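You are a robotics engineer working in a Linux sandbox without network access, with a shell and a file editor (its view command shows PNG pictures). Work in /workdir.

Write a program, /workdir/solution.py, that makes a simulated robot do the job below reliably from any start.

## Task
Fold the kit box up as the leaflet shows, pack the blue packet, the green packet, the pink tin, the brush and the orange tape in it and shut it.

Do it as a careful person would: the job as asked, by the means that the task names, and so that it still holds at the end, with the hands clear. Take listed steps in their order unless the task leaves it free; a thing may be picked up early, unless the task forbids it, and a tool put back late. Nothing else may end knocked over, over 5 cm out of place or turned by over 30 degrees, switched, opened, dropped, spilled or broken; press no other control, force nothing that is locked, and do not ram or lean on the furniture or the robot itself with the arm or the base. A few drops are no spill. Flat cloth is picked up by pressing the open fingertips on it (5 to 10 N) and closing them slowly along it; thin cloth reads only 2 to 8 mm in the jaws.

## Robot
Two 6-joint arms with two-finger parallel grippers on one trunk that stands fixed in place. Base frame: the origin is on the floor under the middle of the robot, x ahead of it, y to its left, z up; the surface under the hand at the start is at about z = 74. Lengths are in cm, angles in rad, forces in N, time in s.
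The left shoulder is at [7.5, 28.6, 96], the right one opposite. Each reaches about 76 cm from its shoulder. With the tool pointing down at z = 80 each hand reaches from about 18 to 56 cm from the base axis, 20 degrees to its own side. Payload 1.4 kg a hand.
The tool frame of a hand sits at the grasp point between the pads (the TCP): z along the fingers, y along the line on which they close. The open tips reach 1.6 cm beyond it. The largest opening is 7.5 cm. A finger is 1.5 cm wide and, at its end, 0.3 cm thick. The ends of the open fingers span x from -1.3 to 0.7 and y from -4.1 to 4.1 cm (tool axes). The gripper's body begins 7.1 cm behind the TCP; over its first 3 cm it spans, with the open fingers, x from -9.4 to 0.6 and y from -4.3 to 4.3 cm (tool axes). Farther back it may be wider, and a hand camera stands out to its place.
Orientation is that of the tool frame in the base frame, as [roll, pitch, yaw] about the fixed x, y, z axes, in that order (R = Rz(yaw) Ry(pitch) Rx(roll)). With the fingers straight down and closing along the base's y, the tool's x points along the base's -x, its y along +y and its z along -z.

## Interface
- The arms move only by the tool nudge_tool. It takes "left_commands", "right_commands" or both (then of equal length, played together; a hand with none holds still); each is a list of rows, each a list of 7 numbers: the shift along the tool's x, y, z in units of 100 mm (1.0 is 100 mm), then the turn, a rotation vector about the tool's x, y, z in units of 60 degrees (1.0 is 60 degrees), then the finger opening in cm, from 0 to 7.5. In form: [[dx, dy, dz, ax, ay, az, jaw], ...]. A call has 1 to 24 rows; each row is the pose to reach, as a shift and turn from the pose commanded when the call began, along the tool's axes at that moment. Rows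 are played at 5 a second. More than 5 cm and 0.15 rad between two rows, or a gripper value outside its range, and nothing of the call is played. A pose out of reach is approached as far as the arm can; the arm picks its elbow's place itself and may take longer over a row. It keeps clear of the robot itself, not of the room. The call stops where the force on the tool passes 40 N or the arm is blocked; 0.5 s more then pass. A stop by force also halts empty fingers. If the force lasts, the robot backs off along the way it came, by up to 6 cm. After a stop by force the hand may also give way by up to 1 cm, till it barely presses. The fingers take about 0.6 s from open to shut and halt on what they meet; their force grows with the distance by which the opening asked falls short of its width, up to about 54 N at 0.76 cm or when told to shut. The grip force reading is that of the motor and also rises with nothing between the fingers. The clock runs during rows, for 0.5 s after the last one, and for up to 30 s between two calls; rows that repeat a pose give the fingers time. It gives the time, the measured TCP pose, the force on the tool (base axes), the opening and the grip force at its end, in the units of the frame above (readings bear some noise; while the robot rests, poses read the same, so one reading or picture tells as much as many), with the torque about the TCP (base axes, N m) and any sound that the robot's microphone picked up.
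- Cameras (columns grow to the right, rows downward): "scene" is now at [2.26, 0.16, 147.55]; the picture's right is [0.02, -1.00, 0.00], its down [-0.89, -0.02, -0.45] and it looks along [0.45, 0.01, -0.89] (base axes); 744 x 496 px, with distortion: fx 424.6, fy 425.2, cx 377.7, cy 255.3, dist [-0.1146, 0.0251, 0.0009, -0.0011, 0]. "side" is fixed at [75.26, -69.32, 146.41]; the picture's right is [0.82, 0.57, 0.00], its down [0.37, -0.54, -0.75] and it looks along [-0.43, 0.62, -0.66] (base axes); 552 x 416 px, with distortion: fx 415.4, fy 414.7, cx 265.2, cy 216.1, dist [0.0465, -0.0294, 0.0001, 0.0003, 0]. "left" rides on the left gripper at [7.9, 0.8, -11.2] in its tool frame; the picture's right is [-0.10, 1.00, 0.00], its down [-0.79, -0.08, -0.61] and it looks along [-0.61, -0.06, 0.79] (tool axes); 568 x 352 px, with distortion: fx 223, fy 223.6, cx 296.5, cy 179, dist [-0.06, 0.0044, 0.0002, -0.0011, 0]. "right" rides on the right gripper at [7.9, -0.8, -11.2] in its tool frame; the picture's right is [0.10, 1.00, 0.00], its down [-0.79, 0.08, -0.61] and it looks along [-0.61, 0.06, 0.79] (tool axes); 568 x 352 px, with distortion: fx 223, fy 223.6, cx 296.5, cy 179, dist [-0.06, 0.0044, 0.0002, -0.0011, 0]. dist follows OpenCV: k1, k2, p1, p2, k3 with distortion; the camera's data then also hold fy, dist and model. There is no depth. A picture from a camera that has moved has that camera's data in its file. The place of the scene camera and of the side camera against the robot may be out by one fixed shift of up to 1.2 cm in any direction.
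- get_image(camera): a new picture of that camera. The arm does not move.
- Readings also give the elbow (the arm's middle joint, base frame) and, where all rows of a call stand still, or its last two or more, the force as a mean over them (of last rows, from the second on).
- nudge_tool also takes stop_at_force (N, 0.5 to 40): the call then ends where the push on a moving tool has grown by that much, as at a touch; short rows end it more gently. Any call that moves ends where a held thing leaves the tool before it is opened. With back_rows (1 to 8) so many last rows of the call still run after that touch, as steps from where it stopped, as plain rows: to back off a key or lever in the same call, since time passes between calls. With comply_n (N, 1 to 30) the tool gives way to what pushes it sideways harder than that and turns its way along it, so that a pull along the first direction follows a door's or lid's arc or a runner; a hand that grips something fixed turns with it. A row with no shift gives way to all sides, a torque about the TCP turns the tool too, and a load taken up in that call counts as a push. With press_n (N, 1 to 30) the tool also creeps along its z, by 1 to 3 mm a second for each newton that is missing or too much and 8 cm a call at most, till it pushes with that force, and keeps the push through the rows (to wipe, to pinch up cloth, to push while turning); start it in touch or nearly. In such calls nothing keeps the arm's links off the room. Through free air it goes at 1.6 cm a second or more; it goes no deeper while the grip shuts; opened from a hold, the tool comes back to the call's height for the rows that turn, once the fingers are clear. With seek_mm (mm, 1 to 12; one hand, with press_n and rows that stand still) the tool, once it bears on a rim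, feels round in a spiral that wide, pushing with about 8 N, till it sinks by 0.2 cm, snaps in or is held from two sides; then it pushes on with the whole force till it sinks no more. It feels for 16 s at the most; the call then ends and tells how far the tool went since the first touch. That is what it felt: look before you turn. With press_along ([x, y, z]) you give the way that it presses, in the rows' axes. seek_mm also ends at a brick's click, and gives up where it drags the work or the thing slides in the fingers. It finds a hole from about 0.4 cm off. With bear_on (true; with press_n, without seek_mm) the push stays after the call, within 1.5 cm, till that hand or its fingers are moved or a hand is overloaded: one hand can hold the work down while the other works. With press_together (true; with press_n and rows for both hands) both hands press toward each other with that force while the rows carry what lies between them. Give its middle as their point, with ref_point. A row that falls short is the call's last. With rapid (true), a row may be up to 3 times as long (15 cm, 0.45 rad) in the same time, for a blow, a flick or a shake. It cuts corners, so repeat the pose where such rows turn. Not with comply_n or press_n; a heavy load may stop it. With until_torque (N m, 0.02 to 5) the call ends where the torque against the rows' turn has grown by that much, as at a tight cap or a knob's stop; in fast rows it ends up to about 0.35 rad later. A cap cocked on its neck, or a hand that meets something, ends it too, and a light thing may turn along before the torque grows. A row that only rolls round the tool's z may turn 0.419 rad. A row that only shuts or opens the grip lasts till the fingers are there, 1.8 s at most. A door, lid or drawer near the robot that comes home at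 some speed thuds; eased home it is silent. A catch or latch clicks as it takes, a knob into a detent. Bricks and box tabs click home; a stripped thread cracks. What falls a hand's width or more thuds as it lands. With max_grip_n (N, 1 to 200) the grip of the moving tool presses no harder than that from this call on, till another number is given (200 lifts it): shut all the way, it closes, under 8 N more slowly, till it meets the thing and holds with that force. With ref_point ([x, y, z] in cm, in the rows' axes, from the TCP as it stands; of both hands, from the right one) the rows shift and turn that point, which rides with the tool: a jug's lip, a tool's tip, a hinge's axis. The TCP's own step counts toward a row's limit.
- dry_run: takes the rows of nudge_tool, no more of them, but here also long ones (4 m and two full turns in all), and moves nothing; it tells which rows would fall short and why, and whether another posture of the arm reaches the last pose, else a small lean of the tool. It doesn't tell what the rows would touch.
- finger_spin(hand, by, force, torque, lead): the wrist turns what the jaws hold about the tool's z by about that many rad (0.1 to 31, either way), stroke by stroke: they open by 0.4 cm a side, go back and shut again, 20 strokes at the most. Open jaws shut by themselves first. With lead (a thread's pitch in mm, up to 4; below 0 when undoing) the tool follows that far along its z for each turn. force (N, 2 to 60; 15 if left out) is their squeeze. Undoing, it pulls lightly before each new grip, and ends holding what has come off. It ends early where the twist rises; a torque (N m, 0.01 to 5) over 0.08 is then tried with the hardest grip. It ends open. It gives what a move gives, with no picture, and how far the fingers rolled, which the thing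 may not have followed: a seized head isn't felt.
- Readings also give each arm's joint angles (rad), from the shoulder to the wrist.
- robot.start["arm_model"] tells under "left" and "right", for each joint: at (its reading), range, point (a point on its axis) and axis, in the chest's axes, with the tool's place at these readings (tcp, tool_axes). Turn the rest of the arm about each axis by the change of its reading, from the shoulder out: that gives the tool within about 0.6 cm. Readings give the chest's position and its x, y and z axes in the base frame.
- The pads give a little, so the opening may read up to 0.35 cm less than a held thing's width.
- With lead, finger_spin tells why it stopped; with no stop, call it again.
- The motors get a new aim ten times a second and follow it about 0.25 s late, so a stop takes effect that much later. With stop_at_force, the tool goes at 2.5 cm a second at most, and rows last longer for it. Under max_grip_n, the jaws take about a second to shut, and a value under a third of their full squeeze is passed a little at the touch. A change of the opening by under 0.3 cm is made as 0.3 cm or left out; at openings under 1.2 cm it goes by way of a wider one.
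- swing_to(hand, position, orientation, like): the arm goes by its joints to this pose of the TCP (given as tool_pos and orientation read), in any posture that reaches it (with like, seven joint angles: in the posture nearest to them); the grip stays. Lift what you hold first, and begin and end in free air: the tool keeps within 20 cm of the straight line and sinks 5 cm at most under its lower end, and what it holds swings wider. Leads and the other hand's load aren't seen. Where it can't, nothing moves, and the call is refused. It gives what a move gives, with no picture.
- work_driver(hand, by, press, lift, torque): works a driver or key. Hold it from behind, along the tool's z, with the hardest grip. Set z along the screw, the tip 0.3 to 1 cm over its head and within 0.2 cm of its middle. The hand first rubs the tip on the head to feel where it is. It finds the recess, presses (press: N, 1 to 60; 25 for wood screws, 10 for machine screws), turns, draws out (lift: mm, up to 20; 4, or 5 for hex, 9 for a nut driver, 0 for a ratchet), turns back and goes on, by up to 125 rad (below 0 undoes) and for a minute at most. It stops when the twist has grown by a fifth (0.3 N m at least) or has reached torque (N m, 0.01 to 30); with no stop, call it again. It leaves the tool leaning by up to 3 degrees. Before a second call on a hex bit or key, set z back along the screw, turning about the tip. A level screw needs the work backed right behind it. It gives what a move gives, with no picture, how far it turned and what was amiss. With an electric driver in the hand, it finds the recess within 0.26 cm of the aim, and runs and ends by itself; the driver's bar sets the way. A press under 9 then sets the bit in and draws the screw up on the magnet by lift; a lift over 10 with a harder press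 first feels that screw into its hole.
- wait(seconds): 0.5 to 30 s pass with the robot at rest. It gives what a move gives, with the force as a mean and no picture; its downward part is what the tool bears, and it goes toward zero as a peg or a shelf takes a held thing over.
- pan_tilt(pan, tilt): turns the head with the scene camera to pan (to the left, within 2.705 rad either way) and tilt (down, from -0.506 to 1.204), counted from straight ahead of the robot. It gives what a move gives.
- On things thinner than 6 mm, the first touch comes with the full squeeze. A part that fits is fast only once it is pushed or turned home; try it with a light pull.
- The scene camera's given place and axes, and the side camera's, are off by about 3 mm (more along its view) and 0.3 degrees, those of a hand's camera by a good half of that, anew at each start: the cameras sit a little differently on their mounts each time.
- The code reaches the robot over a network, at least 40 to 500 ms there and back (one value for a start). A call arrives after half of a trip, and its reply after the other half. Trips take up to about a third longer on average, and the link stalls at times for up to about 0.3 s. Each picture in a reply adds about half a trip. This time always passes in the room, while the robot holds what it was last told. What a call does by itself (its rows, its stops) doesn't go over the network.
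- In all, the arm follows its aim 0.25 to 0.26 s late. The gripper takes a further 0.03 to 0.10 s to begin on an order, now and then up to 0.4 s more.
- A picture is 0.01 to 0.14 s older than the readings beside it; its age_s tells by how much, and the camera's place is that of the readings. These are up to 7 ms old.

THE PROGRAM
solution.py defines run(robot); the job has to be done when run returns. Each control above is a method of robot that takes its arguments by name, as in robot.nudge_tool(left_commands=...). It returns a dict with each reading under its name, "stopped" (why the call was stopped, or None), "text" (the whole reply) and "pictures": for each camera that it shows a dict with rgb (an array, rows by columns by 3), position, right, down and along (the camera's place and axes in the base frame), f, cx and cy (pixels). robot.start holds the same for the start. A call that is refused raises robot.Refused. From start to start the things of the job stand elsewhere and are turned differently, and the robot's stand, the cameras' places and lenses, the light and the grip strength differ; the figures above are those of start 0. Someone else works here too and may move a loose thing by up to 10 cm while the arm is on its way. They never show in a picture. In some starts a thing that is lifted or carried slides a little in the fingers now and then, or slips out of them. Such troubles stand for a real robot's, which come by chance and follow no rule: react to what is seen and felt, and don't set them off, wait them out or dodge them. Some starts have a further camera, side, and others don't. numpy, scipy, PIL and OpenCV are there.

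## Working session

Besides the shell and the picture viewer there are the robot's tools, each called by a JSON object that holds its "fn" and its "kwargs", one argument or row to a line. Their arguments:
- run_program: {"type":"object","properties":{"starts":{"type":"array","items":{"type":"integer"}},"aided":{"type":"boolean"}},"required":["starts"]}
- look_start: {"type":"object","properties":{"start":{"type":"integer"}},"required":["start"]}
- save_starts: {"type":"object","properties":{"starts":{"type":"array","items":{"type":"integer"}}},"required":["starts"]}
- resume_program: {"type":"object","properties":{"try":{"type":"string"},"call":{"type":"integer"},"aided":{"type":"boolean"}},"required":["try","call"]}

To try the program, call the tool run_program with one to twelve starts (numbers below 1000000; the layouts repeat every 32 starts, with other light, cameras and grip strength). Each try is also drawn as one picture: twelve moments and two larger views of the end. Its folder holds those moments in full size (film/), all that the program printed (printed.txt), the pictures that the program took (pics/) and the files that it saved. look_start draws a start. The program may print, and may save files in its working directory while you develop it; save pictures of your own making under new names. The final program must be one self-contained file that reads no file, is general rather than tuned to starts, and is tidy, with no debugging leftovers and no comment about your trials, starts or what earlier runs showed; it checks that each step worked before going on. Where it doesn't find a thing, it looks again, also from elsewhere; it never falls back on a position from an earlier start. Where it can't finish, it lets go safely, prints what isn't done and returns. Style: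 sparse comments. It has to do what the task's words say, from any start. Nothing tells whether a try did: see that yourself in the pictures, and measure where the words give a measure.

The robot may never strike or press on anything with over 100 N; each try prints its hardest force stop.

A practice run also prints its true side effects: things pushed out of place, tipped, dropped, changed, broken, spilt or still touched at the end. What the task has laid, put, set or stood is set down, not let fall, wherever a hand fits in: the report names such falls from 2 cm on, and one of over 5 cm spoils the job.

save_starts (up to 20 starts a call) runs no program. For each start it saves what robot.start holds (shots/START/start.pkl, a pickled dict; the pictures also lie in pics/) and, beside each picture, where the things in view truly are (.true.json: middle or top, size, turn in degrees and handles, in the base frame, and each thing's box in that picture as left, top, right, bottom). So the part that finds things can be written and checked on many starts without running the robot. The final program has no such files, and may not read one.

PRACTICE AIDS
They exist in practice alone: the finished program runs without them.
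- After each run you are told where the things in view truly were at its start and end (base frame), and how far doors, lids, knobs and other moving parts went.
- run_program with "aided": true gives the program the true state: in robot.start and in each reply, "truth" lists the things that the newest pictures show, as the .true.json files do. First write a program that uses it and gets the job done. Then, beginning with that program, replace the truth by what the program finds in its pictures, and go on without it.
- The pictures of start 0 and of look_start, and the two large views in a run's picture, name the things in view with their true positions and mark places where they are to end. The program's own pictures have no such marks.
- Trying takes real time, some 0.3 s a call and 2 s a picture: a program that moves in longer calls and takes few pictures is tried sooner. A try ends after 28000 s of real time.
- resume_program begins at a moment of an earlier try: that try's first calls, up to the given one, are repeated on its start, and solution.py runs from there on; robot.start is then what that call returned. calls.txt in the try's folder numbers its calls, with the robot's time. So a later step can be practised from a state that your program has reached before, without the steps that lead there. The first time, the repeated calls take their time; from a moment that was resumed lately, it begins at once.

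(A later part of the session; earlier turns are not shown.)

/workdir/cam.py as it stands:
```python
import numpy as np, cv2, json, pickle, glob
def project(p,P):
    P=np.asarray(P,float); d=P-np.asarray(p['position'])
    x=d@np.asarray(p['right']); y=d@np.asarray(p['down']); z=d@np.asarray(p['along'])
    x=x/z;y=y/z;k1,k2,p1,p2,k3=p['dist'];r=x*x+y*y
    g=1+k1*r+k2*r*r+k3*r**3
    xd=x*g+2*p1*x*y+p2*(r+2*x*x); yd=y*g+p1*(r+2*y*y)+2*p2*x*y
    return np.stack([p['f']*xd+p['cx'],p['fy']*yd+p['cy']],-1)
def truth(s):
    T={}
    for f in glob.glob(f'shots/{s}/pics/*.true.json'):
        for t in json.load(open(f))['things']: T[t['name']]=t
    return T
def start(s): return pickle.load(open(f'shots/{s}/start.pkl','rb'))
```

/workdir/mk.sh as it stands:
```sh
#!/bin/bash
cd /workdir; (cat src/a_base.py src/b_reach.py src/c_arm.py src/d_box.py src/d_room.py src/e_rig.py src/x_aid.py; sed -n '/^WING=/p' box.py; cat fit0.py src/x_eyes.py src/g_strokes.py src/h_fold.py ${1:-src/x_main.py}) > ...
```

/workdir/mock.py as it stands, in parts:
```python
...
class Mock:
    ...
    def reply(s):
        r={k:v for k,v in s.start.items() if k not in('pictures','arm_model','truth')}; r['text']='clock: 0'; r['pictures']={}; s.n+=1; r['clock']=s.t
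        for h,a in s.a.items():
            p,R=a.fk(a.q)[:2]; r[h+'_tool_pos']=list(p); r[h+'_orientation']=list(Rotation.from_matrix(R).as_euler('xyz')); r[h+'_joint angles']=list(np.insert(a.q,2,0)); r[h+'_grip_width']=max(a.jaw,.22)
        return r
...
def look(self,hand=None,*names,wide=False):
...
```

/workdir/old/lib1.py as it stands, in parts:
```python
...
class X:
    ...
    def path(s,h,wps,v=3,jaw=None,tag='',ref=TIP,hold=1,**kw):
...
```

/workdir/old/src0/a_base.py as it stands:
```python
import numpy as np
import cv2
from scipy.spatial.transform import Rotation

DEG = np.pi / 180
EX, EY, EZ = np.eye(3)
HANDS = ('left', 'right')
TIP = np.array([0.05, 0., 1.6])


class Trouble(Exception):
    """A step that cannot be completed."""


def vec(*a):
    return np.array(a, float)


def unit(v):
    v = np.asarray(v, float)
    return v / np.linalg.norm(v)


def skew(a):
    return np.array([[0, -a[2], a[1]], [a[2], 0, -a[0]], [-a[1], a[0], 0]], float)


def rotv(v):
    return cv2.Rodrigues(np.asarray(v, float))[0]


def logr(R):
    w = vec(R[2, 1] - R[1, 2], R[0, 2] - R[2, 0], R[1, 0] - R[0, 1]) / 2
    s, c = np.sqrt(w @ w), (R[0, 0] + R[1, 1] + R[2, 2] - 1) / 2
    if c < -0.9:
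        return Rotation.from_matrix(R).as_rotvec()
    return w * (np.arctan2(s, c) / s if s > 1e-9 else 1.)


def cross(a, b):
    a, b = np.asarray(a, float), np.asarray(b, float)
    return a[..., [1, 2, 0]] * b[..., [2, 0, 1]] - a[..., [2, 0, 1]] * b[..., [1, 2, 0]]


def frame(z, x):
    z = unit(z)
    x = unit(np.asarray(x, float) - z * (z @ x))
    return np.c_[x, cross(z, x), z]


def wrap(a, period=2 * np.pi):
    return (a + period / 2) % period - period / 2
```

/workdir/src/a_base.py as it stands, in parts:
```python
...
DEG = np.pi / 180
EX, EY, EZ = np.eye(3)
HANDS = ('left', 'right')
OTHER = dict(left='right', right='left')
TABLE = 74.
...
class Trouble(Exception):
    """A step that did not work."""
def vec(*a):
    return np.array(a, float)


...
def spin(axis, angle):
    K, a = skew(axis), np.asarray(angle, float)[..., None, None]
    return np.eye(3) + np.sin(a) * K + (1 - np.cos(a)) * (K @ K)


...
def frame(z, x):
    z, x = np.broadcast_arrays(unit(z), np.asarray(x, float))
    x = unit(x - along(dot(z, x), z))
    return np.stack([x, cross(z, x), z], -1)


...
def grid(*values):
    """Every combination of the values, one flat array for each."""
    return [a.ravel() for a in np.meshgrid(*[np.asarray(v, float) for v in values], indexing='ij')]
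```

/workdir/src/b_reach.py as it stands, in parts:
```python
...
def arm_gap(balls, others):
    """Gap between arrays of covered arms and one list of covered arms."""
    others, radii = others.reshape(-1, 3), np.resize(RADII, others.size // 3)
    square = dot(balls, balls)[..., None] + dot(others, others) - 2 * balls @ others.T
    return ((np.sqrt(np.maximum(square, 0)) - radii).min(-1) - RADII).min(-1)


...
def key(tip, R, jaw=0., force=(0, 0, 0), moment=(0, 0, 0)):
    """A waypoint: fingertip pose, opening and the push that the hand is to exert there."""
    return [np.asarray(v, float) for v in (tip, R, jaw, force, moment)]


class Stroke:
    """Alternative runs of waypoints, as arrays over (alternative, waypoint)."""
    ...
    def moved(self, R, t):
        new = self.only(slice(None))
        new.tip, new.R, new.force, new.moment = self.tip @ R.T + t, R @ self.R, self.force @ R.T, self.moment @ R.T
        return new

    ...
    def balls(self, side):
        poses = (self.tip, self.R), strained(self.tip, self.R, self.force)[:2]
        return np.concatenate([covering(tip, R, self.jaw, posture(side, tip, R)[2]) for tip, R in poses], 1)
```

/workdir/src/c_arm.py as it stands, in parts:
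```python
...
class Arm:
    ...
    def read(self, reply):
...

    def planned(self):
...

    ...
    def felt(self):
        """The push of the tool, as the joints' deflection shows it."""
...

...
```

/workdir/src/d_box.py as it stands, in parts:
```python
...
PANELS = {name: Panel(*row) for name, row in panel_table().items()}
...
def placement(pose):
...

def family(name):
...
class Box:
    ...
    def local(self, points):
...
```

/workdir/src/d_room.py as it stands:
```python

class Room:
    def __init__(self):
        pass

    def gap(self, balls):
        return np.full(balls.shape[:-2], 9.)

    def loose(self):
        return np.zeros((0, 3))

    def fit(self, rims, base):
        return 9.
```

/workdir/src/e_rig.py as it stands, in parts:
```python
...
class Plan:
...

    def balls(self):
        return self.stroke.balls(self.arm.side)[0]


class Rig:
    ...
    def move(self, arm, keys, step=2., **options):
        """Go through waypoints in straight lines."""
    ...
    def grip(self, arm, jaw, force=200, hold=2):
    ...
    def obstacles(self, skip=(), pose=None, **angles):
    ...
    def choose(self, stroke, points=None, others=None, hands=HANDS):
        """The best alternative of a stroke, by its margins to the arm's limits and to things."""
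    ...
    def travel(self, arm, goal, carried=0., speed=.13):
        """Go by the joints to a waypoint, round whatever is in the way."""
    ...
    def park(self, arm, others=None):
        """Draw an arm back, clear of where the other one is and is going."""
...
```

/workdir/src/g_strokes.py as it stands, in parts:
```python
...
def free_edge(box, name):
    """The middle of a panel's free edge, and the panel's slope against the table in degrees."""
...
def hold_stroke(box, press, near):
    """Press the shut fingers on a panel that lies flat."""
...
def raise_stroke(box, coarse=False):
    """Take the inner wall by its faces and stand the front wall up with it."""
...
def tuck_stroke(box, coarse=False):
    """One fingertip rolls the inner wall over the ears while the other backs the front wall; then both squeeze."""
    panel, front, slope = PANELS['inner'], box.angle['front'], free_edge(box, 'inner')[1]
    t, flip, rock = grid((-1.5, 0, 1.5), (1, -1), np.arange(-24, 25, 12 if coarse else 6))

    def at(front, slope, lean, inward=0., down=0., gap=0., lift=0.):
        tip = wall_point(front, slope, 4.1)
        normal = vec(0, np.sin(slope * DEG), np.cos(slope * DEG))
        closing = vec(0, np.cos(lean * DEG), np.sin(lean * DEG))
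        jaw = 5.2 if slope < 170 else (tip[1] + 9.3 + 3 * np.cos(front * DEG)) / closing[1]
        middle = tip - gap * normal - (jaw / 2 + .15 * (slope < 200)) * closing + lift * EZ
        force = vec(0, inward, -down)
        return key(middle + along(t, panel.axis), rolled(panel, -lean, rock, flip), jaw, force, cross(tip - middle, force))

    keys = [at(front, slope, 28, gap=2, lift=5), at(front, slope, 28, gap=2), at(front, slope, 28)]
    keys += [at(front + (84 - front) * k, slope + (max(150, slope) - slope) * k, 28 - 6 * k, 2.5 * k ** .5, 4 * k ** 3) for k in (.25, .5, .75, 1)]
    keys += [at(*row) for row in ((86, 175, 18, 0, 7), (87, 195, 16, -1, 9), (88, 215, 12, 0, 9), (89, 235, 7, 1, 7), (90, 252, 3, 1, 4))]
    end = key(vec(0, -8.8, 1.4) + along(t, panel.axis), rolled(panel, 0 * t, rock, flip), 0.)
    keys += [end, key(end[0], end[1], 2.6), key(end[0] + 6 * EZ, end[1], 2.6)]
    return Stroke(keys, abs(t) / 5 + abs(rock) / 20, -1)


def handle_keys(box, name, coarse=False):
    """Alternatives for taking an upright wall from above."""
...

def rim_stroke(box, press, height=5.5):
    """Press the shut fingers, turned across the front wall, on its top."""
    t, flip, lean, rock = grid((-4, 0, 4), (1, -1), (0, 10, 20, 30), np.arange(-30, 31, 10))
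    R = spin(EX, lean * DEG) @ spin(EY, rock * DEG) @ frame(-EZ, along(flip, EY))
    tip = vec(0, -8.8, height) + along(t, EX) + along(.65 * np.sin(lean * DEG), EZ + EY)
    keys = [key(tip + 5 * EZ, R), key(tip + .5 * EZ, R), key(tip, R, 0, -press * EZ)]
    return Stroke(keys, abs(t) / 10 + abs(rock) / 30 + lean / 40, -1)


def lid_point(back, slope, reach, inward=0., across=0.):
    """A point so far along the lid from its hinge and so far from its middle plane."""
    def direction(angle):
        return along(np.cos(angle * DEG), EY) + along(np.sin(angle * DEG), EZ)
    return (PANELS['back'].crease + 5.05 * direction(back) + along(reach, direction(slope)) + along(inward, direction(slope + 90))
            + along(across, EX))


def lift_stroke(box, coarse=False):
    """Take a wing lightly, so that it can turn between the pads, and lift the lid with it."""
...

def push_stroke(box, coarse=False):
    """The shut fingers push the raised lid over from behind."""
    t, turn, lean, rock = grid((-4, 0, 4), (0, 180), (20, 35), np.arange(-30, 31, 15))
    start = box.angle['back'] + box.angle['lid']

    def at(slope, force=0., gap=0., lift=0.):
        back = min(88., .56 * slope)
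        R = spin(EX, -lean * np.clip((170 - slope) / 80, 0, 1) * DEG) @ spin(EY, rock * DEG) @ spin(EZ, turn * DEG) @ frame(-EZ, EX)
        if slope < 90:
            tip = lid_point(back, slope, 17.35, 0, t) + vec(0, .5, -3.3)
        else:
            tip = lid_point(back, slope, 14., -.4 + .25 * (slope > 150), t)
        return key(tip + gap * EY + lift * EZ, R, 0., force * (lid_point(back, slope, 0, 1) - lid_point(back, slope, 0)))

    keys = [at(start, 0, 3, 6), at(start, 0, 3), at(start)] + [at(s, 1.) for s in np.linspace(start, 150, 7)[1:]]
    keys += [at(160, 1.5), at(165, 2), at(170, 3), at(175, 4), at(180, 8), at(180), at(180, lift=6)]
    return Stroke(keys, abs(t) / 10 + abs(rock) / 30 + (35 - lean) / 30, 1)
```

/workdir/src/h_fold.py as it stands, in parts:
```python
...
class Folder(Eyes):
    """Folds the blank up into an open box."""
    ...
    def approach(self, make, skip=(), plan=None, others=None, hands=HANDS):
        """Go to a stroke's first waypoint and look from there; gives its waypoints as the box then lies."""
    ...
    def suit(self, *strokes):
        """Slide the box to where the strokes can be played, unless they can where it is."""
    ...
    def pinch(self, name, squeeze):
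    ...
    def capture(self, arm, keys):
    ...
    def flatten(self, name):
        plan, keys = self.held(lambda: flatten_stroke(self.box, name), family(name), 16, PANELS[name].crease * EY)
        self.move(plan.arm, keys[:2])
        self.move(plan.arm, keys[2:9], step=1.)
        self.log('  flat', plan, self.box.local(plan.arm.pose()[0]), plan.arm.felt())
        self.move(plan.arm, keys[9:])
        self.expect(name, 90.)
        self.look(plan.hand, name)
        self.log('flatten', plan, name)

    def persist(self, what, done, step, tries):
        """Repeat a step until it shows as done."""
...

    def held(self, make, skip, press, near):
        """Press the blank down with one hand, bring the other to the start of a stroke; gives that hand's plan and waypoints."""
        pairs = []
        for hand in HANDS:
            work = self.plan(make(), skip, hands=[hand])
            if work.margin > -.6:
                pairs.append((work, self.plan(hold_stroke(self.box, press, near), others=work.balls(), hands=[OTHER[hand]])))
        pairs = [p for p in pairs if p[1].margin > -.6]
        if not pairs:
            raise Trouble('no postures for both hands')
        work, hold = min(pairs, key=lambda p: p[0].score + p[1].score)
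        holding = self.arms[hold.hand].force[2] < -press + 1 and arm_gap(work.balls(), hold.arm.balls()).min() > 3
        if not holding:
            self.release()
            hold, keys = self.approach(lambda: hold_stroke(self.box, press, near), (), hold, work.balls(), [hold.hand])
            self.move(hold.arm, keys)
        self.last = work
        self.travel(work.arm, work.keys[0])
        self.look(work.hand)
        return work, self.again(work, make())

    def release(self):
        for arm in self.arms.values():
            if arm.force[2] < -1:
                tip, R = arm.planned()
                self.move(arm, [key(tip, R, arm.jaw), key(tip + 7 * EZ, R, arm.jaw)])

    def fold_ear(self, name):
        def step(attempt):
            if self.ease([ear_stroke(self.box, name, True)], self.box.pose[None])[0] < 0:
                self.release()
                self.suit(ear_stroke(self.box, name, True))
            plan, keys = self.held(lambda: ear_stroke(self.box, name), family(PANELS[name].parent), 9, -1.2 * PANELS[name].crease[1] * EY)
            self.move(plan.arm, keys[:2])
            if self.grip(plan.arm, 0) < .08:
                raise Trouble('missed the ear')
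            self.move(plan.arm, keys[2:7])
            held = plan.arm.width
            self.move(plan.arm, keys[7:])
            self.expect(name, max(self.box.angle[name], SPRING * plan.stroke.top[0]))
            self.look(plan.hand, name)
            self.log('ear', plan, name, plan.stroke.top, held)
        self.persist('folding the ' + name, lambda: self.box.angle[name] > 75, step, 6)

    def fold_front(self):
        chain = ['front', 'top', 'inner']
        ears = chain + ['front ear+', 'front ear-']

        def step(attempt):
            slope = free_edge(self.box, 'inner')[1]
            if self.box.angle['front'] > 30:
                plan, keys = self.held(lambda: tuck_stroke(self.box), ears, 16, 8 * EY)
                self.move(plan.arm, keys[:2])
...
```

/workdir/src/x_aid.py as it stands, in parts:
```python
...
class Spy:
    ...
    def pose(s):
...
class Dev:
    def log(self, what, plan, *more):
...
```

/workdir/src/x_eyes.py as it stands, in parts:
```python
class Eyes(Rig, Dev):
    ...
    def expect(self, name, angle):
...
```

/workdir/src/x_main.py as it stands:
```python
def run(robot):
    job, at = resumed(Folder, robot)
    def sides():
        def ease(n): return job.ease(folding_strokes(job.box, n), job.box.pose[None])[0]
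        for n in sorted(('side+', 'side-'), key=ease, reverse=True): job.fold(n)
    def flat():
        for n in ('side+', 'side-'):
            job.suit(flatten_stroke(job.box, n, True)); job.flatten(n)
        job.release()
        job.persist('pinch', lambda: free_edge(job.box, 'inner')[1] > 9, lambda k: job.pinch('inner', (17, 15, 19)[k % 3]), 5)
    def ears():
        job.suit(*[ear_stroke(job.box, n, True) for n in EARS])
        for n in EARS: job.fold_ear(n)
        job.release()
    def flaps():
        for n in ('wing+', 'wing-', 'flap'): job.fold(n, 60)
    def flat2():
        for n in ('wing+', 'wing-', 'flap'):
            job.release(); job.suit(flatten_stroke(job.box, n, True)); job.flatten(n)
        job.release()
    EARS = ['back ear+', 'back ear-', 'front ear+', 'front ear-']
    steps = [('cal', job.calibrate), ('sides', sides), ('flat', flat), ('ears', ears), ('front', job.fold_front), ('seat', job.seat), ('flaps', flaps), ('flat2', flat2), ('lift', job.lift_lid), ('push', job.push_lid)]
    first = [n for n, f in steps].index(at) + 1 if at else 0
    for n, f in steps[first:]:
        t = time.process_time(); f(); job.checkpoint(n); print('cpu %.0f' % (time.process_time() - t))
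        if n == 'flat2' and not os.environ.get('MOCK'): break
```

```bash
cd /workdir; tail -60 solution.py; ls runs/050*; cat runs/050*/printed.txt | tail -20
```

```text
            if work.margin > -.6:
                pairs.append((work, self.plan(hold(), ['front', 'top', 'inner'], others=work.balls(), hands=[OTHER[hand]])))
        pairs = [p for p in pairs if p[1].margin > -.6]
        if not pairs:
            raise Trouble('no postures for both hands')
        work, holder = min(pairs, key=lambda p: p[0].score + p[1].score)
        holding = holder.arm.force[2] < -3 and arm_gap(work.balls(), holder.arm.balls()).min() > 3
        if not holding:
            self.release()
            holder, keys = self.approach(hold, ['front', 'top', 'inner'], holder, work.balls(), [holder.hand])
            self.move(holder.arm, keys)
        self.last = work
        self.travel(work.arm, work.keys[0])
        self.look(work.hand)
        return work, self.again(work, make())

    def lift_lid(self):
        plan, keys = self.pair(lambda: lift_stroke(self.box), family('back'), lambda: rim_stroke(self.box, 9, 5.35))
        self.move(plan.arm, keys[:2])
        if self.grip(plan.arm, 0, 10, hold=4) < .08:
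            raise Trouble('missed the wing')
        for i in (3, 5, 7):
            self.move(plan.arm, keys[i - 1:i + 1])
            self.look(plan.hand)
            self.log('lift', plan, i, plan.stroke.top, plan.arm.width, plan.arm.squeeze)
        self.move(plan.arm, keys[8:], max_grip_n=200)
        self.expect('back', .28 * plan.stroke.top[0])
        self.expect('lid', .22 * plan.stroke.top[0])
        self.look(plan.hand)
        self.log('lifted', plan)

    def push_lid(self):
        plan, keys = self.pair(lambda: push_stroke(self.box), family('back'), lambda: rim_stroke(self.box, 9, 5.35))
        self.move(plan.arm, keys[:3])
        for i in range(3, 16):
            self.move(plan.arm, keys[i:i + 1])
            if i == 8:
                holder = self.arms[OTHER[plan.hand]]
                tip, R = holder.planned()
                self.move(holder, [key(tip, R), key(tip + 1.5 * EZ, R), key(tip + 3 * EZ - 8 * placement(self.box.pose)[0][:, 1], R)])
            self.look(OTHER[plan.hand])
            self.log('push', plan, i, self.box.local(plan.arm.pose()[0])[1:], self.box.local(keys[i][0])[1:])

def run(robot):
    job = from_look(Folder, robot, '046_start27_ears', '047_start27/look0495')
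    arm = job.arms['right']
    tip, R = arm.pose()
    for F, P in ((14, 12), (14, 24), (20, 28), (8, 20), (200, 28)):
        try:
            job.move(arm, [key(tip, R, 0)])
            job.grip(arm, 1.6)
            job.move(arm, [key(tip + .3 * EZ, R, 1.6)])
            job.grip(arm, 0, F, hold=5)
            job.log('grip', None, F, arm.width, arm.squeeze)
            job.move(arm, [key(tip, R, 0, -P * EZ)], hold=6)
        except Trouble as t:
            print(t); break
        job.look('right'); job.log('seat', None, F, P, arm.width, arm.squeeze, job.box.local(arm.pose()[0]), arm.felt())
    job.move(arm, [key(tip, R, 0)])
    job.grip(arm, 2.6); job.move(arm, [key(tip + 6 * EZ, R, 2.6)]); job.look('right'); job.log('end', None)
calls.txt
film
film.png
look0502.pkl
look0509.pkl
look0516.pkl
look0523.pkl
look0530.pkl
look0535.pkl
pics
printed.txt
solution.py
499 821s grip None 14 0.86 21.0 | [36.7 -7.2 14. ] fro=90 top=69 inn=111 s+~91 fe+~90 be+=81 s-~91 fe-~90 be-=84
502 824s seat None 14 12 0.9 21.0 [-0.4 -8.5  2.3] [  0.5  -0.3 -12.9] | [36.7 -7.2 14. ] 
506 830s grip None 14 1.26 8.4 | [36.7 -7.2 14. ] top=71 inn=102
509 834s seat None 14 24 1.19 14.8 [-0.4 -8.3  2.2] [  0.9  -0.8 -24. ] | [36.7 -7.2 14. ] top=69 inn=105
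513 841s grip None 20 0.86 26.5 | [36.7 -7.2 14. ] inn=110
516 845s seat None 20 28 0.9 27.2 [-0.5 -8.5  2.1] [  0.8  -0.9 -27.5] | [36.7 -7.2 14. ] top=77 inn=104
520 852s grip None 8 0.94 7.6 | [36.7 -7.2 14. ] 
    521 heard: click, click
523 855s seat None 8 20 0.94 8.8 [-0.1 -8.5  0.7] [  0.3  -0.4 -11.2] | [36.7 -7.2 14. ] top=83 inn=97
527 862s grip None 200 0.86 51.0 | [36.7 -7.2 14. ] 
530 865s seat None 200 28 0.86 50.7 [-0.6 -8.5  2.3] [  0.9  -0.8 -28.7] | [36.7 -7.2 14. ] 
535 870s end None | [36.8 -7.2 14. ] top=81
```

```bash
cd /workdir; cat > /tmp/e1.py <<'EOF'
from sys import path; path.append('/tmp'); from sub import *
s = open(H).read()
i = s.index("    def held(self, make")
head = s[:i]
rel = s[s.index("    def release(self)"):s.index("    def fold_front(self)")]
new = '''    def held(self, make, skip, press, near, sweep=()):
        """Press the blank down with one hand, bring the other to the start of a stroke; gives that hand's plan and waypoints."""
        pairs, points = [], np.vstack([self.obstacles()] + [self.obstacles(**angles) for angles in sweep])
        for hand in HANDS:
            work = self.plan(make(), skip, hands=[hand])
            if work.margin > -.6:
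                stroke = hold_stroke(self.box, press, near).moved(*placement(self.box.pose))
                pairs.append((work, self.choose(stroke, points, work.balls(), [OTHER[hand]])))
        self.why = [(w.margins, h.margins) for w, h in pairs]
        pairs = [p for p in pairs if p[1].margin > -.6]
        if not pairs:
            raise Trouble('no postures for both hands')
        work, hold = min(pairs, key=lambda p: p[0].score + p[1].score)
        holding = hold.arm.force[2] < -press + 1 and arm_gap(work.balls(), hold.arm.balls()).min() > 3 and not sweep
        if not holding:
            self.release()
            hold, keys = self.approach(lambda: hold_stroke(self.box, press, near), (), hold, work.balls(), [hold.hand])
            self.move(hold.arm, keys)
        self.last = work
        self.travel(work.arm, work.keys[0])
        self.look(work.hand)
        return work, self.again(work, make())

''' + rel + '''    def raise_front(self):
        plan, keys = self.held(lambda: raise_stroke(self.box), family('front'), 16, 8 * EY)
        self.capture(plan.arm, keys)
        self.move(plan.arm, keys[5:7], step=1.5)
        self.move(plan.arm, keys[7:])
        self.look(plan.hand, *family('front'))
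        self.log('raise', plan)

    def tuck(self):
        plan, keys = self.held(lambda: tuck_stroke(self.box), family('front') + ['front ear+', 'front ear-'], 16, 8 * EY)
        arm, bias, (u, v, w) = plan.arm, 0., placement(self.box.pose)[0].T
        self.move(arm, keys[:2])
        self.move(arm, keys[2:5])
        for tip, *rest in keys[5:7]:
            for again in range(3):
                self.move(arm, [key(tip + bias * v, *rest)], step=1.)
                miss = (tip - arm.pose()[0]) @ v
                if abs(miss) < .2:
                    break
                bias = np.clip(bias + miss, -1.5, 1.5)
        self.heard = ''
        self.move(arm, [key(tip + bias * v, *rest) for tip, *rest in keys[7:13]], step=1., hold=6, max_grip_n=200)
        tip, R = arm.pose()[0], keys[12][1]
        self.log('tuck', plan, bias, self.box.local(tip), arm.width, arm.squeeze)
        for rocking in range(6):
            if arm.width < 1.15:
                break
            self.move(arm, [key(tip, R, 0, up * EZ, moment * u) for moment, up in ((110, 3), (-90, -5), (0, 0))], step=.5)
            self.log('rock', plan, arm.width)
        foot = keys[12][0]
        for squeeze in (9, 12, 7, 15):
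            if 'click' in self.heard or arm.width > 1.5:
                break
            self.move(arm, [key(arm.pose()[0], R)])
            self.grip(arm, 1.7)
            self.move(arm, [key(foot + 1.8 * EZ, R, 1.7)])
            self.grip(arm, 0, squeeze, hold=5)
            self.move(arm, [key(foot, R, 0, -(4 + 1.5 * squeeze) * EZ)], step=1., hold=4)
            self.log('stroke', plan, squeeze, arm.width, self.box.local(arm.pose()[0]), arm.felt())
        self.tucked = 'click' in self.heard
        self.move(arm, [key(arm.pose()[0], R)])
        self.grip(arm, arm.width + 1.8)
        self.move(arm, [key(foot + 7 * EZ, R, arm.jaw)])
        self.look(plan.hand, *family('front'))
        self.log('tucked', plan, self.tucked)

    def fold_front(self):
        def step(attempt):
            if self.box.angle['front'] > 30:
                return self.tuck()
            plan = self.plan(raise_stroke(self.box), family('front')) if free_edge(self.box, 'inner')[1] > 9 else None
            if plan and plan.margin > -.3 and plan.stroke.risk[0] < 3:
                return self.raise_front()
            self.release()
            self.pinch('inner', (17, 15, 19)[attempt % 3])
        self.persist('rolling the front wall over', lambda: self.tucked, step, 4)
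        self.release()

    def lift_lid(self):
        self.suit(lift_stroke(self.box, True))
        plan, keys = self.held(lambda: lift_stroke(self.box), family('back'), 14, 2 * EY, [dict(back=60, lid=45)])
        self.move(plan.arm, keys[:2])
        if self.grip(plan.arm, 0, 10, hold=4) < .08:
            raise Trouble('missed the wing')
        for i in (3, 5, 7):
            self.move(plan.arm, keys[i - 1:i + 1])
            self.look(plan.hand)
            self.log('lift', plan, i, plan.stroke.top, plan.arm.width, plan.arm.squeeze)
        self.move(plan.arm, keys[8:], max_grip_n=200)
        self.expect('back', .28 * plan.stroke.top[0])
        self.expect('lid', .22 * plan.stroke.top[0])
        self.look(plan.hand)
        self.log('lifted', plan)
        self.release()

    def push_lid(self):
        self.suit(push_stroke(self.box, True))
        plan, keys = self.held(lambda: push_stroke(self.box), family('back'), 14, -3 * EY, [dict(back=b, lid=a) for b, a in ((70, 30), (85, 40))])
        self.move(plan.arm, keys[:3])
        for i in range(3, 16):
            self.move(plan.arm, keys[i:i + 1])
            if i == 7:
                self.release()
                self.park(self.arms[OTHER[plan.hand]], plan.balls())
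            self.look(OTHER[plan.hand])
            self.log('push', plan, i, self.box.local(plan.arm.pose()[0])[1:], self.box.local(keys[i][0])[1:])
'''
open(H, 'w').write(head + new)
g = open(G).read()
g = g[:g.index("\ndef rim_stroke")] + g[g.index("def lid_point"):]
g = g.replace("""    keys += [end, key(end[0], end[1], 2.6), key(end[0] + 6 * EZ, end[1], 2.6)]
""", """    keys += [end, key(end[0] + 7 * EZ, end[1], 2.6)]
""")
open(G, 'w').write(g)
sub(M, "('seat', job.seat), ", "")
sub(M, "        if n == 'flat2' and not os.environ.get('MOCK'): break\n", "        if n == 'lift' and not os.environ.get('MOCK'): break\n")
sub('/workdir/mock.py', "r['text']='clock: 0'", "r['text']='clock: 0 click'")
EOF
python3 /tmp/e1.py; python3 - <<'EOF'
exec(open('/workdir/src/a_base.py').read()); exec(open('/workdir/src/d_box.py').read()); print(PANELS['inner'].axis)
EOF
./mk.sh; time python3 mock.py 27 2>&1 | tail -32
```

```text
[-1.  0.  0.]
192 486s pinch l m1.9 wing+ 0.22 0.22 | [38.3 -8.6 13. ] w+=18
199 501s roll l m0.4 wing+ [145.] 0.22 | [38.3 -8.6 13. ] w+=75
204 518s slide r m5.9 [38.3 -8.6  0.2] [44.3 -5.6  0.2] | [44.3 -5.6 13. ] 
212 538s pinch l m1.9 wing- 0.22 0.22 | [44.3 -5.6 13. ] w-=10
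219 549s pinch l m1.9 wing- 0.22 0.22 | [44.3 -5.6 13. ] w-=18
226 564s roll l m0.8 wing- [130.] 0.22 | [44.3 -5.6 13. ] w-=68
233 578s pinch l m1.9 flap 0.22 0.22 | [44.3 -5.6 13. ] fla=10
240 589s pinch l m1.9 flap 0.22 0.22 | [44.3 -5.6 13. ] fla=18
247 607s roll l m1.1 flap [151.] 0.22 | [44.3 -5.6 13. ] fla=79
checkpoint flaps call 248
cpu 4
254 626s   flat l m3.7 [ 2.2 26.6 -3.2] [0.5 0.8 3. ] | [44.3 -5.6 13. ] 
255 629s flatten l m3.7 wing+ | [44.3 -5.6 13. ] w+=90
262 652s   flat l m4.6 [-5.7 23.7 -1.3] [-1.3  0.2  3. ] | [44.3 -5.6 13. ] 
263 655s flatten l m4.6 wing- | [44.3 -5.6 13. ] w-=90
270 676s   flat l m4.6 [ 0.1 27.6 -1.9] [-0.7  0.7  3.1] | [44.3 -5.6 13. ] 
271 679s flatten l m4.6 flap | [44.3 -5.6 13. ] fla=90
checkpoint flat2 call 273
cpu 2
Traceback (most recent call last):
  File "/workdir/mock.py", line 49, in <module>
    m=Mock(int(sys.argv[1])); S.run(m); print('calls',m.n,'time',round(m.t))
                              ~~~~~^^^
  File "/workdir/solution.py", line 1381, in run
    t = time.process_time(); f(); job.checkpoint(n); print('cpu %.0f' % (time.process_time() - t))
                             ~^^
  File "/workdir/solution.py", line 1330, in lift_lid
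    plan, keys = self.held(lambda: lift_stroke(self.box), family('back'), 14, 2 * EY, [dict(back=60, lid=45)])
                 ~~~~~~~~~^^^^^^^^^^^^^^^^^^^^^^^^^^^^^^^^^^^^^^^^^^^^^^^^^^^^^^^^^^^^^^^^^^^^^^^^^^^^^^^^^^^^
  File "/workdir/solution.py", line 1235, in held
    raise Trouble('no postures for both hands')
sol.Trouble: no postures for both hands
real	0m14.247s
user	0m12.292s
sys	0m2.151s
```

```bash
cd /workdir; cat > /tmp/lid.py <<'EOF'
import sys,os; sys.path.insert(0,'/workdir'); os.chdir('/workdir')
import mock; S=mock.S; from mock import *; globals().update({k:v for k,v in S.__dict__.items() if not k.startswith('__')})
job=Folder(Spy(Mock(27)))
def setup(pose,**a):
    job.box=Box(vec(pose[0],pose[1],pose[2]*DEG)); job.tucked=True
    job.box.angle.update({n:90. for n in PANELS}); job.box.angle.update(back=0,lid=0); job.box.angle.update(a)
def test(make,near,sweep):
    points=np.vstack([job.obstacles()]+[job.obstacles(**a) for a in sweep])
    w=job.plan(make(),family('back'),hands=['left'])
    h=job.choose(hold_stroke(job.box,14,near).moved(*placement(job.box.pose)),points,w.balls(),['right'])
    return w,h
if __name__=='__main__':
  for pose in ((44,-5,13),(40,-5,0),(38,0,0),(40,0,13),(36,-3,20),(40,4,0),(42,0,-15)):
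    setup(pose); w,h=test(lambda:lift_stroke(job.box),2*EY,[dict(back=60,lid=45)])
    print(pose,'lift',w.stroke.top,w.margins,'u',job.box.local(w.keys[2][0]),'| hold',h.margins,job.box.local(h.keys[2][0]))
    setup(pose,back=28,lid=22); w,h=test(lambda:push_stroke(job.box),-3*EY,[dict(back=b,lid=a) for b,a in ((70,30),(85,40))])
    print('     push',w.margins,'| hold',h.margins,job.box.local(h.keys[2][0]))
EOF
python3 /tmp/lid.py
```

```text
(44, -5, 13) lift [80.] [ 1.6  8.8  5.7 19.5 14.8  9.  15.6 11.7] u [-9.7 23.2  2.3] | hold [ 3.6  4.6  6.8  9.3 44.4  9.  13.6 -0.2 -0.5] [ 5.  -5.   0.3]
     push [ 0.4  6.4  5.9 19.4  2.4  9.  19.4  5.5] | hold [ 4.  -0.1  6.9  5.4 45.6  9.   8.8 -3.  -2.7] [ 5.  -5.   0.3]
(40, -5, 0) lift [80.] [ 4.5  8.8  6.3 19.5 16.   9.  15.6 11.7] u [-9.7 23.2  2.3] | hold [11.4  1.7  6.7 10.6 25.5  9.  12.2  1.1  0.8] [0.  0.  0.3]
     push [ 3.5  6.4  6.2 19.4 13.3  9.  20.   5.8] | hold [ 7.7  1.7  6.8 10.6 35.5  9.  11.8 -2.3 -3.9] [ 5.  -5.   0.3]
(38, 0, 0) lift [80.] [ 2.5  8.8  6.1 19.5 12.   9.  15.6 11.7] u [-9.7 23.2  2.3] | hold [ 4.3  2.8  6.8 10.9 30.3  9.  11.4  0.  -0.2] [ 0.  -5.   0.3]
     push [ 2.4  7.2  6.5 25.5 13.9  9.  18.6  6.7] | hold [15.9  0.7  6.6  7.   0.3  9.  11.2 -3.6 -4. ] [-5.   0.   0.3]
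(40, 0, 13) lift [80.] [ 5.   8.8  6.2 19.5  6.8  9.  15.6 11.7] u [-9.7 23.2  2.3] | hold [ 6.6  1.7  6.8 10.6 28.8  9.  11.9  1.1  0. ] [0.  0.  0.3]
     push [ 1.8  7.9  6.2 24.7  8.3  9.  19.8  6.2] | hold [ 3.9  0.1  6.5  5.  -1.   9.  10.9 -3.1 -4.1] [-5.   3.   0.3]
(36, -3, 20) lift [80.] [ 0.1  8.8  5.5 19.5 30.2  9.  15.6 11.7] u [ 9.7 23.2  2.3] | hold [15.6  3.9  6.4 12.3  4.5  9.  14.3  2.5  1.8] [-5.   0.   0.3]
     push [ 1.6  7.9  6.  24.7  3.2  9.  19.6  6.2] | hold [-0.4  0.1  6.8  5.  37.4  9.   9.  -2.3 -4.5] [ 5.  -5.   0.3]
(40, 4, 0) lift [80.] [ 4.   8.8  6.3 19.5 16.   9.  15.6 11.7] u [-9.7 23.2  2.3] | hold [ 1.8  5.6  6.7 13.5 37.6  9.  14.2 -0.4  0.5] [ 5.  -5.   0.3]
     push [ 0.8  7.2  6.5 25.5 25.8  9.  18.6  6.7] | hold [ 5.9  2.8  6.4 10.9 16.   9.  13.7 -2.  -3.7] [-5.  -5.   0.3]
(42, 0, -15) lift [80.] [ 5.2  8.8  6.4 19.5 21.3  9.  15.6 11.7] u [-9.7 23.2  2.3] | hold [ 1.5  5.3  6.7 12.6 42.6  9.  13.3  2.1  1.2] [ 5.  -5.   0.3]
     push [ 2.   7.9  6.5 24.7 21.5  9.  20.2  6.2] | hold [ 8.2  0.1  6.8  5.   8.9  9.   9.8 -3.1 -4. ] [-5.   3.   0.3]
```

```bash
cd /workdir; cat > /tmp/e2.py <<'EOF'
from sys import path; path.append('/tmp'); from sub import *
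s = open(H).read()
a, b = s.index("    def held(self, make"), s.index("    def fold_ear(self")
s = s[:a] + '''    def held(self, make, skip, hold, sweep=(), shared=None):
        """Hold the box with one hand and bring the other to the start of a stroke; gives that hand's plan and waypoints."""
        pairs, around = [], family('front') if self.tucked and sweep else ()
        points = np.vstack([self.obstacles(around, **angles) for angles in ({}, *sweep)])
        for hand in HANDS:
            work = self.plan(make(), skip, hands=[hand])
            if work.margin > -.6:
                pairs.append((work, self.choose(hold().moved(*placement(self.box.pose)), points, work.balls(shared), [OTHER[hand]])))
        self.why = [(w.margins, h.margins) for w, h in pairs]
        pairs = [p for p in pairs if p[1].margin > -.6]
        if not pairs:
            raise Trouble('no postures for both hands')
        work, holder = min(pairs, key=lambda p: p[0].score + p[1].score)
        arm = holder.arm
        if arm.force[2] > holder.keys[-1][3][2] + 1 or arm_gap(work.balls(shared), arm.balls()).min() < 3:
            self.release()
            holder, keys = self.approach(hold, around, holder, work.balls(shared), [holder.hand])
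            if keys[1][2] > 0:
                self.move(arm, keys[:2])
                if self.grip(arm, 0) < .4:
                    raise Trouble('missed the front wall')
            self.move(arm, keys[2 * (keys[1][2] > 0):])
        self.last = work
        self.travel(work.arm, work.keys[0])
        self.look(work.hand)
        return work, self.again(work, make())

    def release(self):
        for arm in self.arms.values():
            if arm.force[2] < -1 and arm.jaw == 0 and arm.planned()[0][2] < TABLE + 4:
                tip, R = arm.planned()
                if arm.width > .4:
                    self.move(arm, [key(tip, R)])
                    self.grip(arm, 3.)
                self.move(arm, [key(tip, R, arm.jaw), key(vec(*tip[:2], TABLE + 7.5), R, arm.jaw)])

''' + s[b:]
s = s.replace("family(name), 16, PANELS[name].crease * EY)", "family(name), lambda: hold_stroke(self.box, 16, PANELS[name].crease * EY))")
s = s.replace("family(PANELS[name].parent), 9, -1.2 * PANELS[name].crease[1] * EY)", "family(PANELS[name].parent),\n                                   lambda: hold_stroke(self.box, 9, -1.2 * PANELS[name].crease[1] * EY))")
s = s.replace("family('front'), 16, 8 * EY)", "family('front'), lambda: hold_stroke(self.box, 16, 8 * EY))")
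s = s.replace("'front ear-'], 16, 8 * EY)", "'front ear-'],\n                               lambda: hold_stroke(self.box, 16, 8 * EY))")
s = s.replace("family('back'), 14, 2 * EY, [dict(back=60, lid=45)])", "family('back'), lambda: clasp_stroke(self.box), [dict(back=60, lid=45)])")
a = s.index("    def push_lid(self")
s = s[:a] + '''    def push_lid(self):
        self.suit(push_stroke(self.box, True))
        plan, keys = self.held(lambda: push_stroke(self.box), family('back'), lambda: clasp_stroke(self.box), [dict(back=78, lid=42)], 9)
        self.move(plan.arm, keys[:3])
        for i in range(3, len(keys)):
            self.move(plan.arm, keys[i:i + 1])
            if i == 8:
                self.log('held', plan)
                self.release()
                holder = self.arms[OTHER[plan.hand]]
                tip, R = holder.planned()
                self.move(holder, [key(tip - 10 * placement(self.box.pose)[0][:, 1], R, holder.jaw)])
            self.look(OTHER[plan.hand])
            self.log('push', plan, i, self.box.local(plan.arm.pose()[0])[1:], self.box.local(keys[i][0])[1:])
'''
open(H, 'w').write(s)
sub(E, """    def balls(self):
        return self.stroke.balls(self.arm.side)[0]
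""", """    def balls(self, upto=None):
        balls = self.stroke.balls(self.arm.side)[0]
        return np.vstack([half[:upto] for half in np.split(balls, 2)])
""")
g = open(G).read()
a = g.index("def push_stroke")
g = g[:a] + '''def clasp_stroke(box):
    """Hold the box down by its front wall."""
    tip, R, rock = handle_keys(box, 'front')
    return Stroke([key(tip + 6 * EZ, R, 3.), key(tip, R, 3.), key(tip, R), key(tip, R, 0, -10 * EZ)], abs(rock) / 30, -1)


def push_stroke(box, coarse=False):
    """The shut fingers push the raised lid over from behind."""
    t, turn, lean, rock = grid((-4, 0, 4), (0, 180), (20, 35), np.arange(-30, 31, 15))
    first = vec(box.angle['back'], box.angle['lid'])

    def at(back, lid, forward=0., down=0., gap=0., lift=0.):
        slope = back + lid
        R = spin(EX, -lean * np.clip((200 - slope) / 100, 0, 1) * DEG) @ spin(EY, rock * DEG) @ spin(EZ, turn * DEG) @ frame(-EZ, EX)
        if slope < 90:
            tip = lid_point(back, slope, 17.35, 0, t) + vec(0, 1, 0) + 3 * R[:, :, 2]
        else:
            tip = lid_point(back, slope, 14.5, -.4 + .25 * (slope > 150), t)
        return key(tip + gap * EY + lift * EZ, R, 0., vec(0, -forward, -down))

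    keys = [at(*first, gap=3, lift=6), at(*first, gap=3), at(*first)]
    keys += [at(*(first + (vec(90, 25) - first) * k), 1.5) for k in (.25, .5, .75, 1)]
    keys += [at(84, 33, 1.5, 1), at(77, 44, 1, 3), at(79, 55, 1, 3), at(80, 67, 0, 3), at(81, 78, 0, 3), at(81, 84, 0, 3), at(83, 87, 0, 4),
             at(87, 88, 1, 5), at(90, 90, 2, 10), at(90, 90), at(90, 90, lift=6)]
    return Stroke(keys, abs(t) / 10 + abs(rock) / 30 + (35 - lean) / 30, 1)
'''
open(G, 'w').write(g)
s = open('/tmp/lid.py').read()
s = s.replace("def test(make,near,sweep)", "def test(make,shared,sweep)").replace("[job.obstacles()]+[job.obstacles(**a) for a in sweep]", "[job.obstacles(family('front'),**a) for a in [{}]+sweep]")
s = s.replace("hold_stroke(job.box,14,near)", "clasp_stroke(job.box)").replace("w.balls()", "w.balls(shared)").replace(",2*EY,", ",None,").replace("-3*EY,[dict(back=b,lid=a) for b,a in ((70,30),(85,40))]", "9,[dict(back=78,lid=42)]")
open('/tmp/lid.py', 'w').write(s)
EOF
python3 /tmp/e2.py; ./mk.sh; python3 /tmp/lid.py;  python3 mock.py 27 2>&1 | tail -26
```

```text
(44, -5, 13) lift [80.] [ 1.6  8.8  5.7 19.5 14.8  9.  15.6 11.7] u [-9.7 23.2  2.3] | hold [ 3.   6.8  6.7 20.7 37.9  9.  16.2  3.8 -1.3] [-0.  -8.8  3. ]
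     push [ 1.2  5.7  6.1 19.3 13.6  9.  20.   4.6] | hold [ 3.   6.8  6.7 20.7 37.9  9.  16.2  3.2  3.8] [-0.  -8.8  3. ]
(40, -5, 0) lift [80.] [ 4.5  8.8  6.3 19.5 16.   9.  15.6 11.7] u [-9.7 23.2  2.3] | hold [ 8.7  6.8  6.7 20.7 25.5  9.  16.2  3.8  0.8] [ 0.  -8.8  3. ]
     push [ 1.1  7.6  6.4 23.9 19.1  9.  20.3  5.1] | hold [ 8.7  6.8  6.7 20.7 25.5  9.  16.2  3.2  3.7] [ 0.  -8.8  3. ]
(38, 0, 0) lift [80.] [ 2.5  8.8  6.1 19.5 12.   9.  15.6 11.7] u [-9.7 23.2  2.3] | hold [ 9.6  8.3  6.6 19.9 25.1  9.  17.8 -0.  -2.6] [ 5.  -8.8  3. ]
     push [ 1.4  6.7  6.5 24.7 21.8  9.  18.9  5.6] | hold [ 8.2  6.8  6.7 20.7 21.5  9.  16.2  3.2  2.1] [ 0.  -8.8  3. ]
(40, 0, 13) lift [80.] [ 5.   8.8  6.2 19.5  6.8  9.  15.6 11.7] u [-9.7 23.2  2.3] | hold [ 4.4  6.8  6.7 20.7 29.9  9.  16.2  3.8  0.1] [-0.  -8.8  3. ]
     push [ 2.5  6.7  6.3 24.7 11.5  9.  19.   5.6] | hold [ 4.4  6.8  6.7 20.7 29.9  9.  16.2  3.2  4. ] [-0.  -8.8  3. ]
(36, -3, 20) lift [80.] [ 0.1  8.8  5.5 19.5 30.2  9.  15.6 11.7] u [ 9.7 23.2  2.3] | hold [14.9  5.8  6.3 14.6 12.6  9.  18.4  5.1  2. ] [-0.  -8.8  3. ]
     push [ 1.6  6.7  6.1 24.7  9.   9.  19.   5.6] | hold [ 8.1  6.8  6.7 20.7 24.5  9.  16.2  3.2  3.5] [-0.  -8.8  3. ]
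(40, 4, 0) lift [80.] [ 4.   8.8  6.3 19.5 16.   9.  15.6 11.7] u [-9.7 23.2  2.3] | hold [ 5.9  8.3  6.7 19.9 29.1  9.  17.8 -0.  -2.4] [ 5.  -8.8  3. ]
     push [ 1.3  6.7  6.5 24.7 25.8  9.  18.8  5.6] | hold [ 4.6  6.8  6.7 20.7 25.5  9.  16.2  3.2  1.9] [ 0.  -8.8  3. ]
(42, 0, -15) lift [80.] [ 5.2  8.8  6.4 19.5 21.3  9.  15.6 11.7] u [-9.7 23.2  2.3] | hold [ 8.5  8.3  6.7 19.9 29.   9.  17.7 -0.  -1.4] [ 5.  -8.8  3. ]
     push [ 1.6  7.6  6.4 23.9 21.4  9.  20.4  5.1] | hold [ 7.3  6.8  6.7 20.7 25.5  9.  16.2  3.2  2.5] [-0.  -8.8  3. ]
233 578s pinch l m1.9 flap 0.22 0.22 | [44.3 -5.6 13. ] fla=10
240 589s pinch l m1.9 flap 0.22 0.22 | [44.3 -5.6 13. ] fla=18
247 607s roll l m1.1 flap [151.] 0.22 | [44.3 -5.6 13. ] fla=79
checkpoint flaps call 248
cpu 3
254 626s   flat l m3.7 [ 2.2 26.6 -3.2] [0.5 0.8 3. ] | [44.3 -5.6 13. ] 
255 629s flatten l m3.7 wing+ | [44.3 -5.6 13. ] w+=90
262 652s   flat l m4.6 [-5.7 23.7 -1.3] [-1.3  0.2  3. ] | [44.3 -5.6 13. ] 
263 655s flatten l m4.6 wing- | [44.3 -5.6 13. ] w-=90
270 676s   flat l m4.6 [ 0.1 27.6 -1.9] [-0.7  0.7  3.1] | [44.3 -5.6 13. ] 
271 679s flatten l m4.6 flap | [44.3 -5.6 13. ] fla=90
checkpoint flat2 call 273
cpu 1
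Traceback (most recent call last):
  File "/workdir/mock.py", line 49, in <module>
    m=Mock(int(sys.argv[1])); S.run(m); print('calls',m.n,'time',round(m.t))
                              ~~~~~^^^
  File "/workdir/solution.py", line 1402, in run
    t = time.process_time(); f(); job.checkpoint(n); print('cpu %.0f' % (time.process_time() - t))
                             ~^^
  File "/workdir/solution.py", line 1348, in lift_lid
    plan, keys = self.held(lambda: lift_stroke(self.box), family('back'), lambda: clasp_stroke(self.box), [dict(back=60, lid=45)])
                 ~~~~~~~~~^^^^^^^^^^^^^^^^^^^^^^^^^^^^^^^^^^^^^^^^^^^^^^^^^^^^^^^^^^^^^^^^^^^^^^^^^^^^^^^^^^^^^^^^^^^^^^^^^^^^^^^^
  File "/workdir/solution.py", line 1244, in held
    raise Trouble('no postures for both hands')
sol.Trouble: no postures for both hands
```

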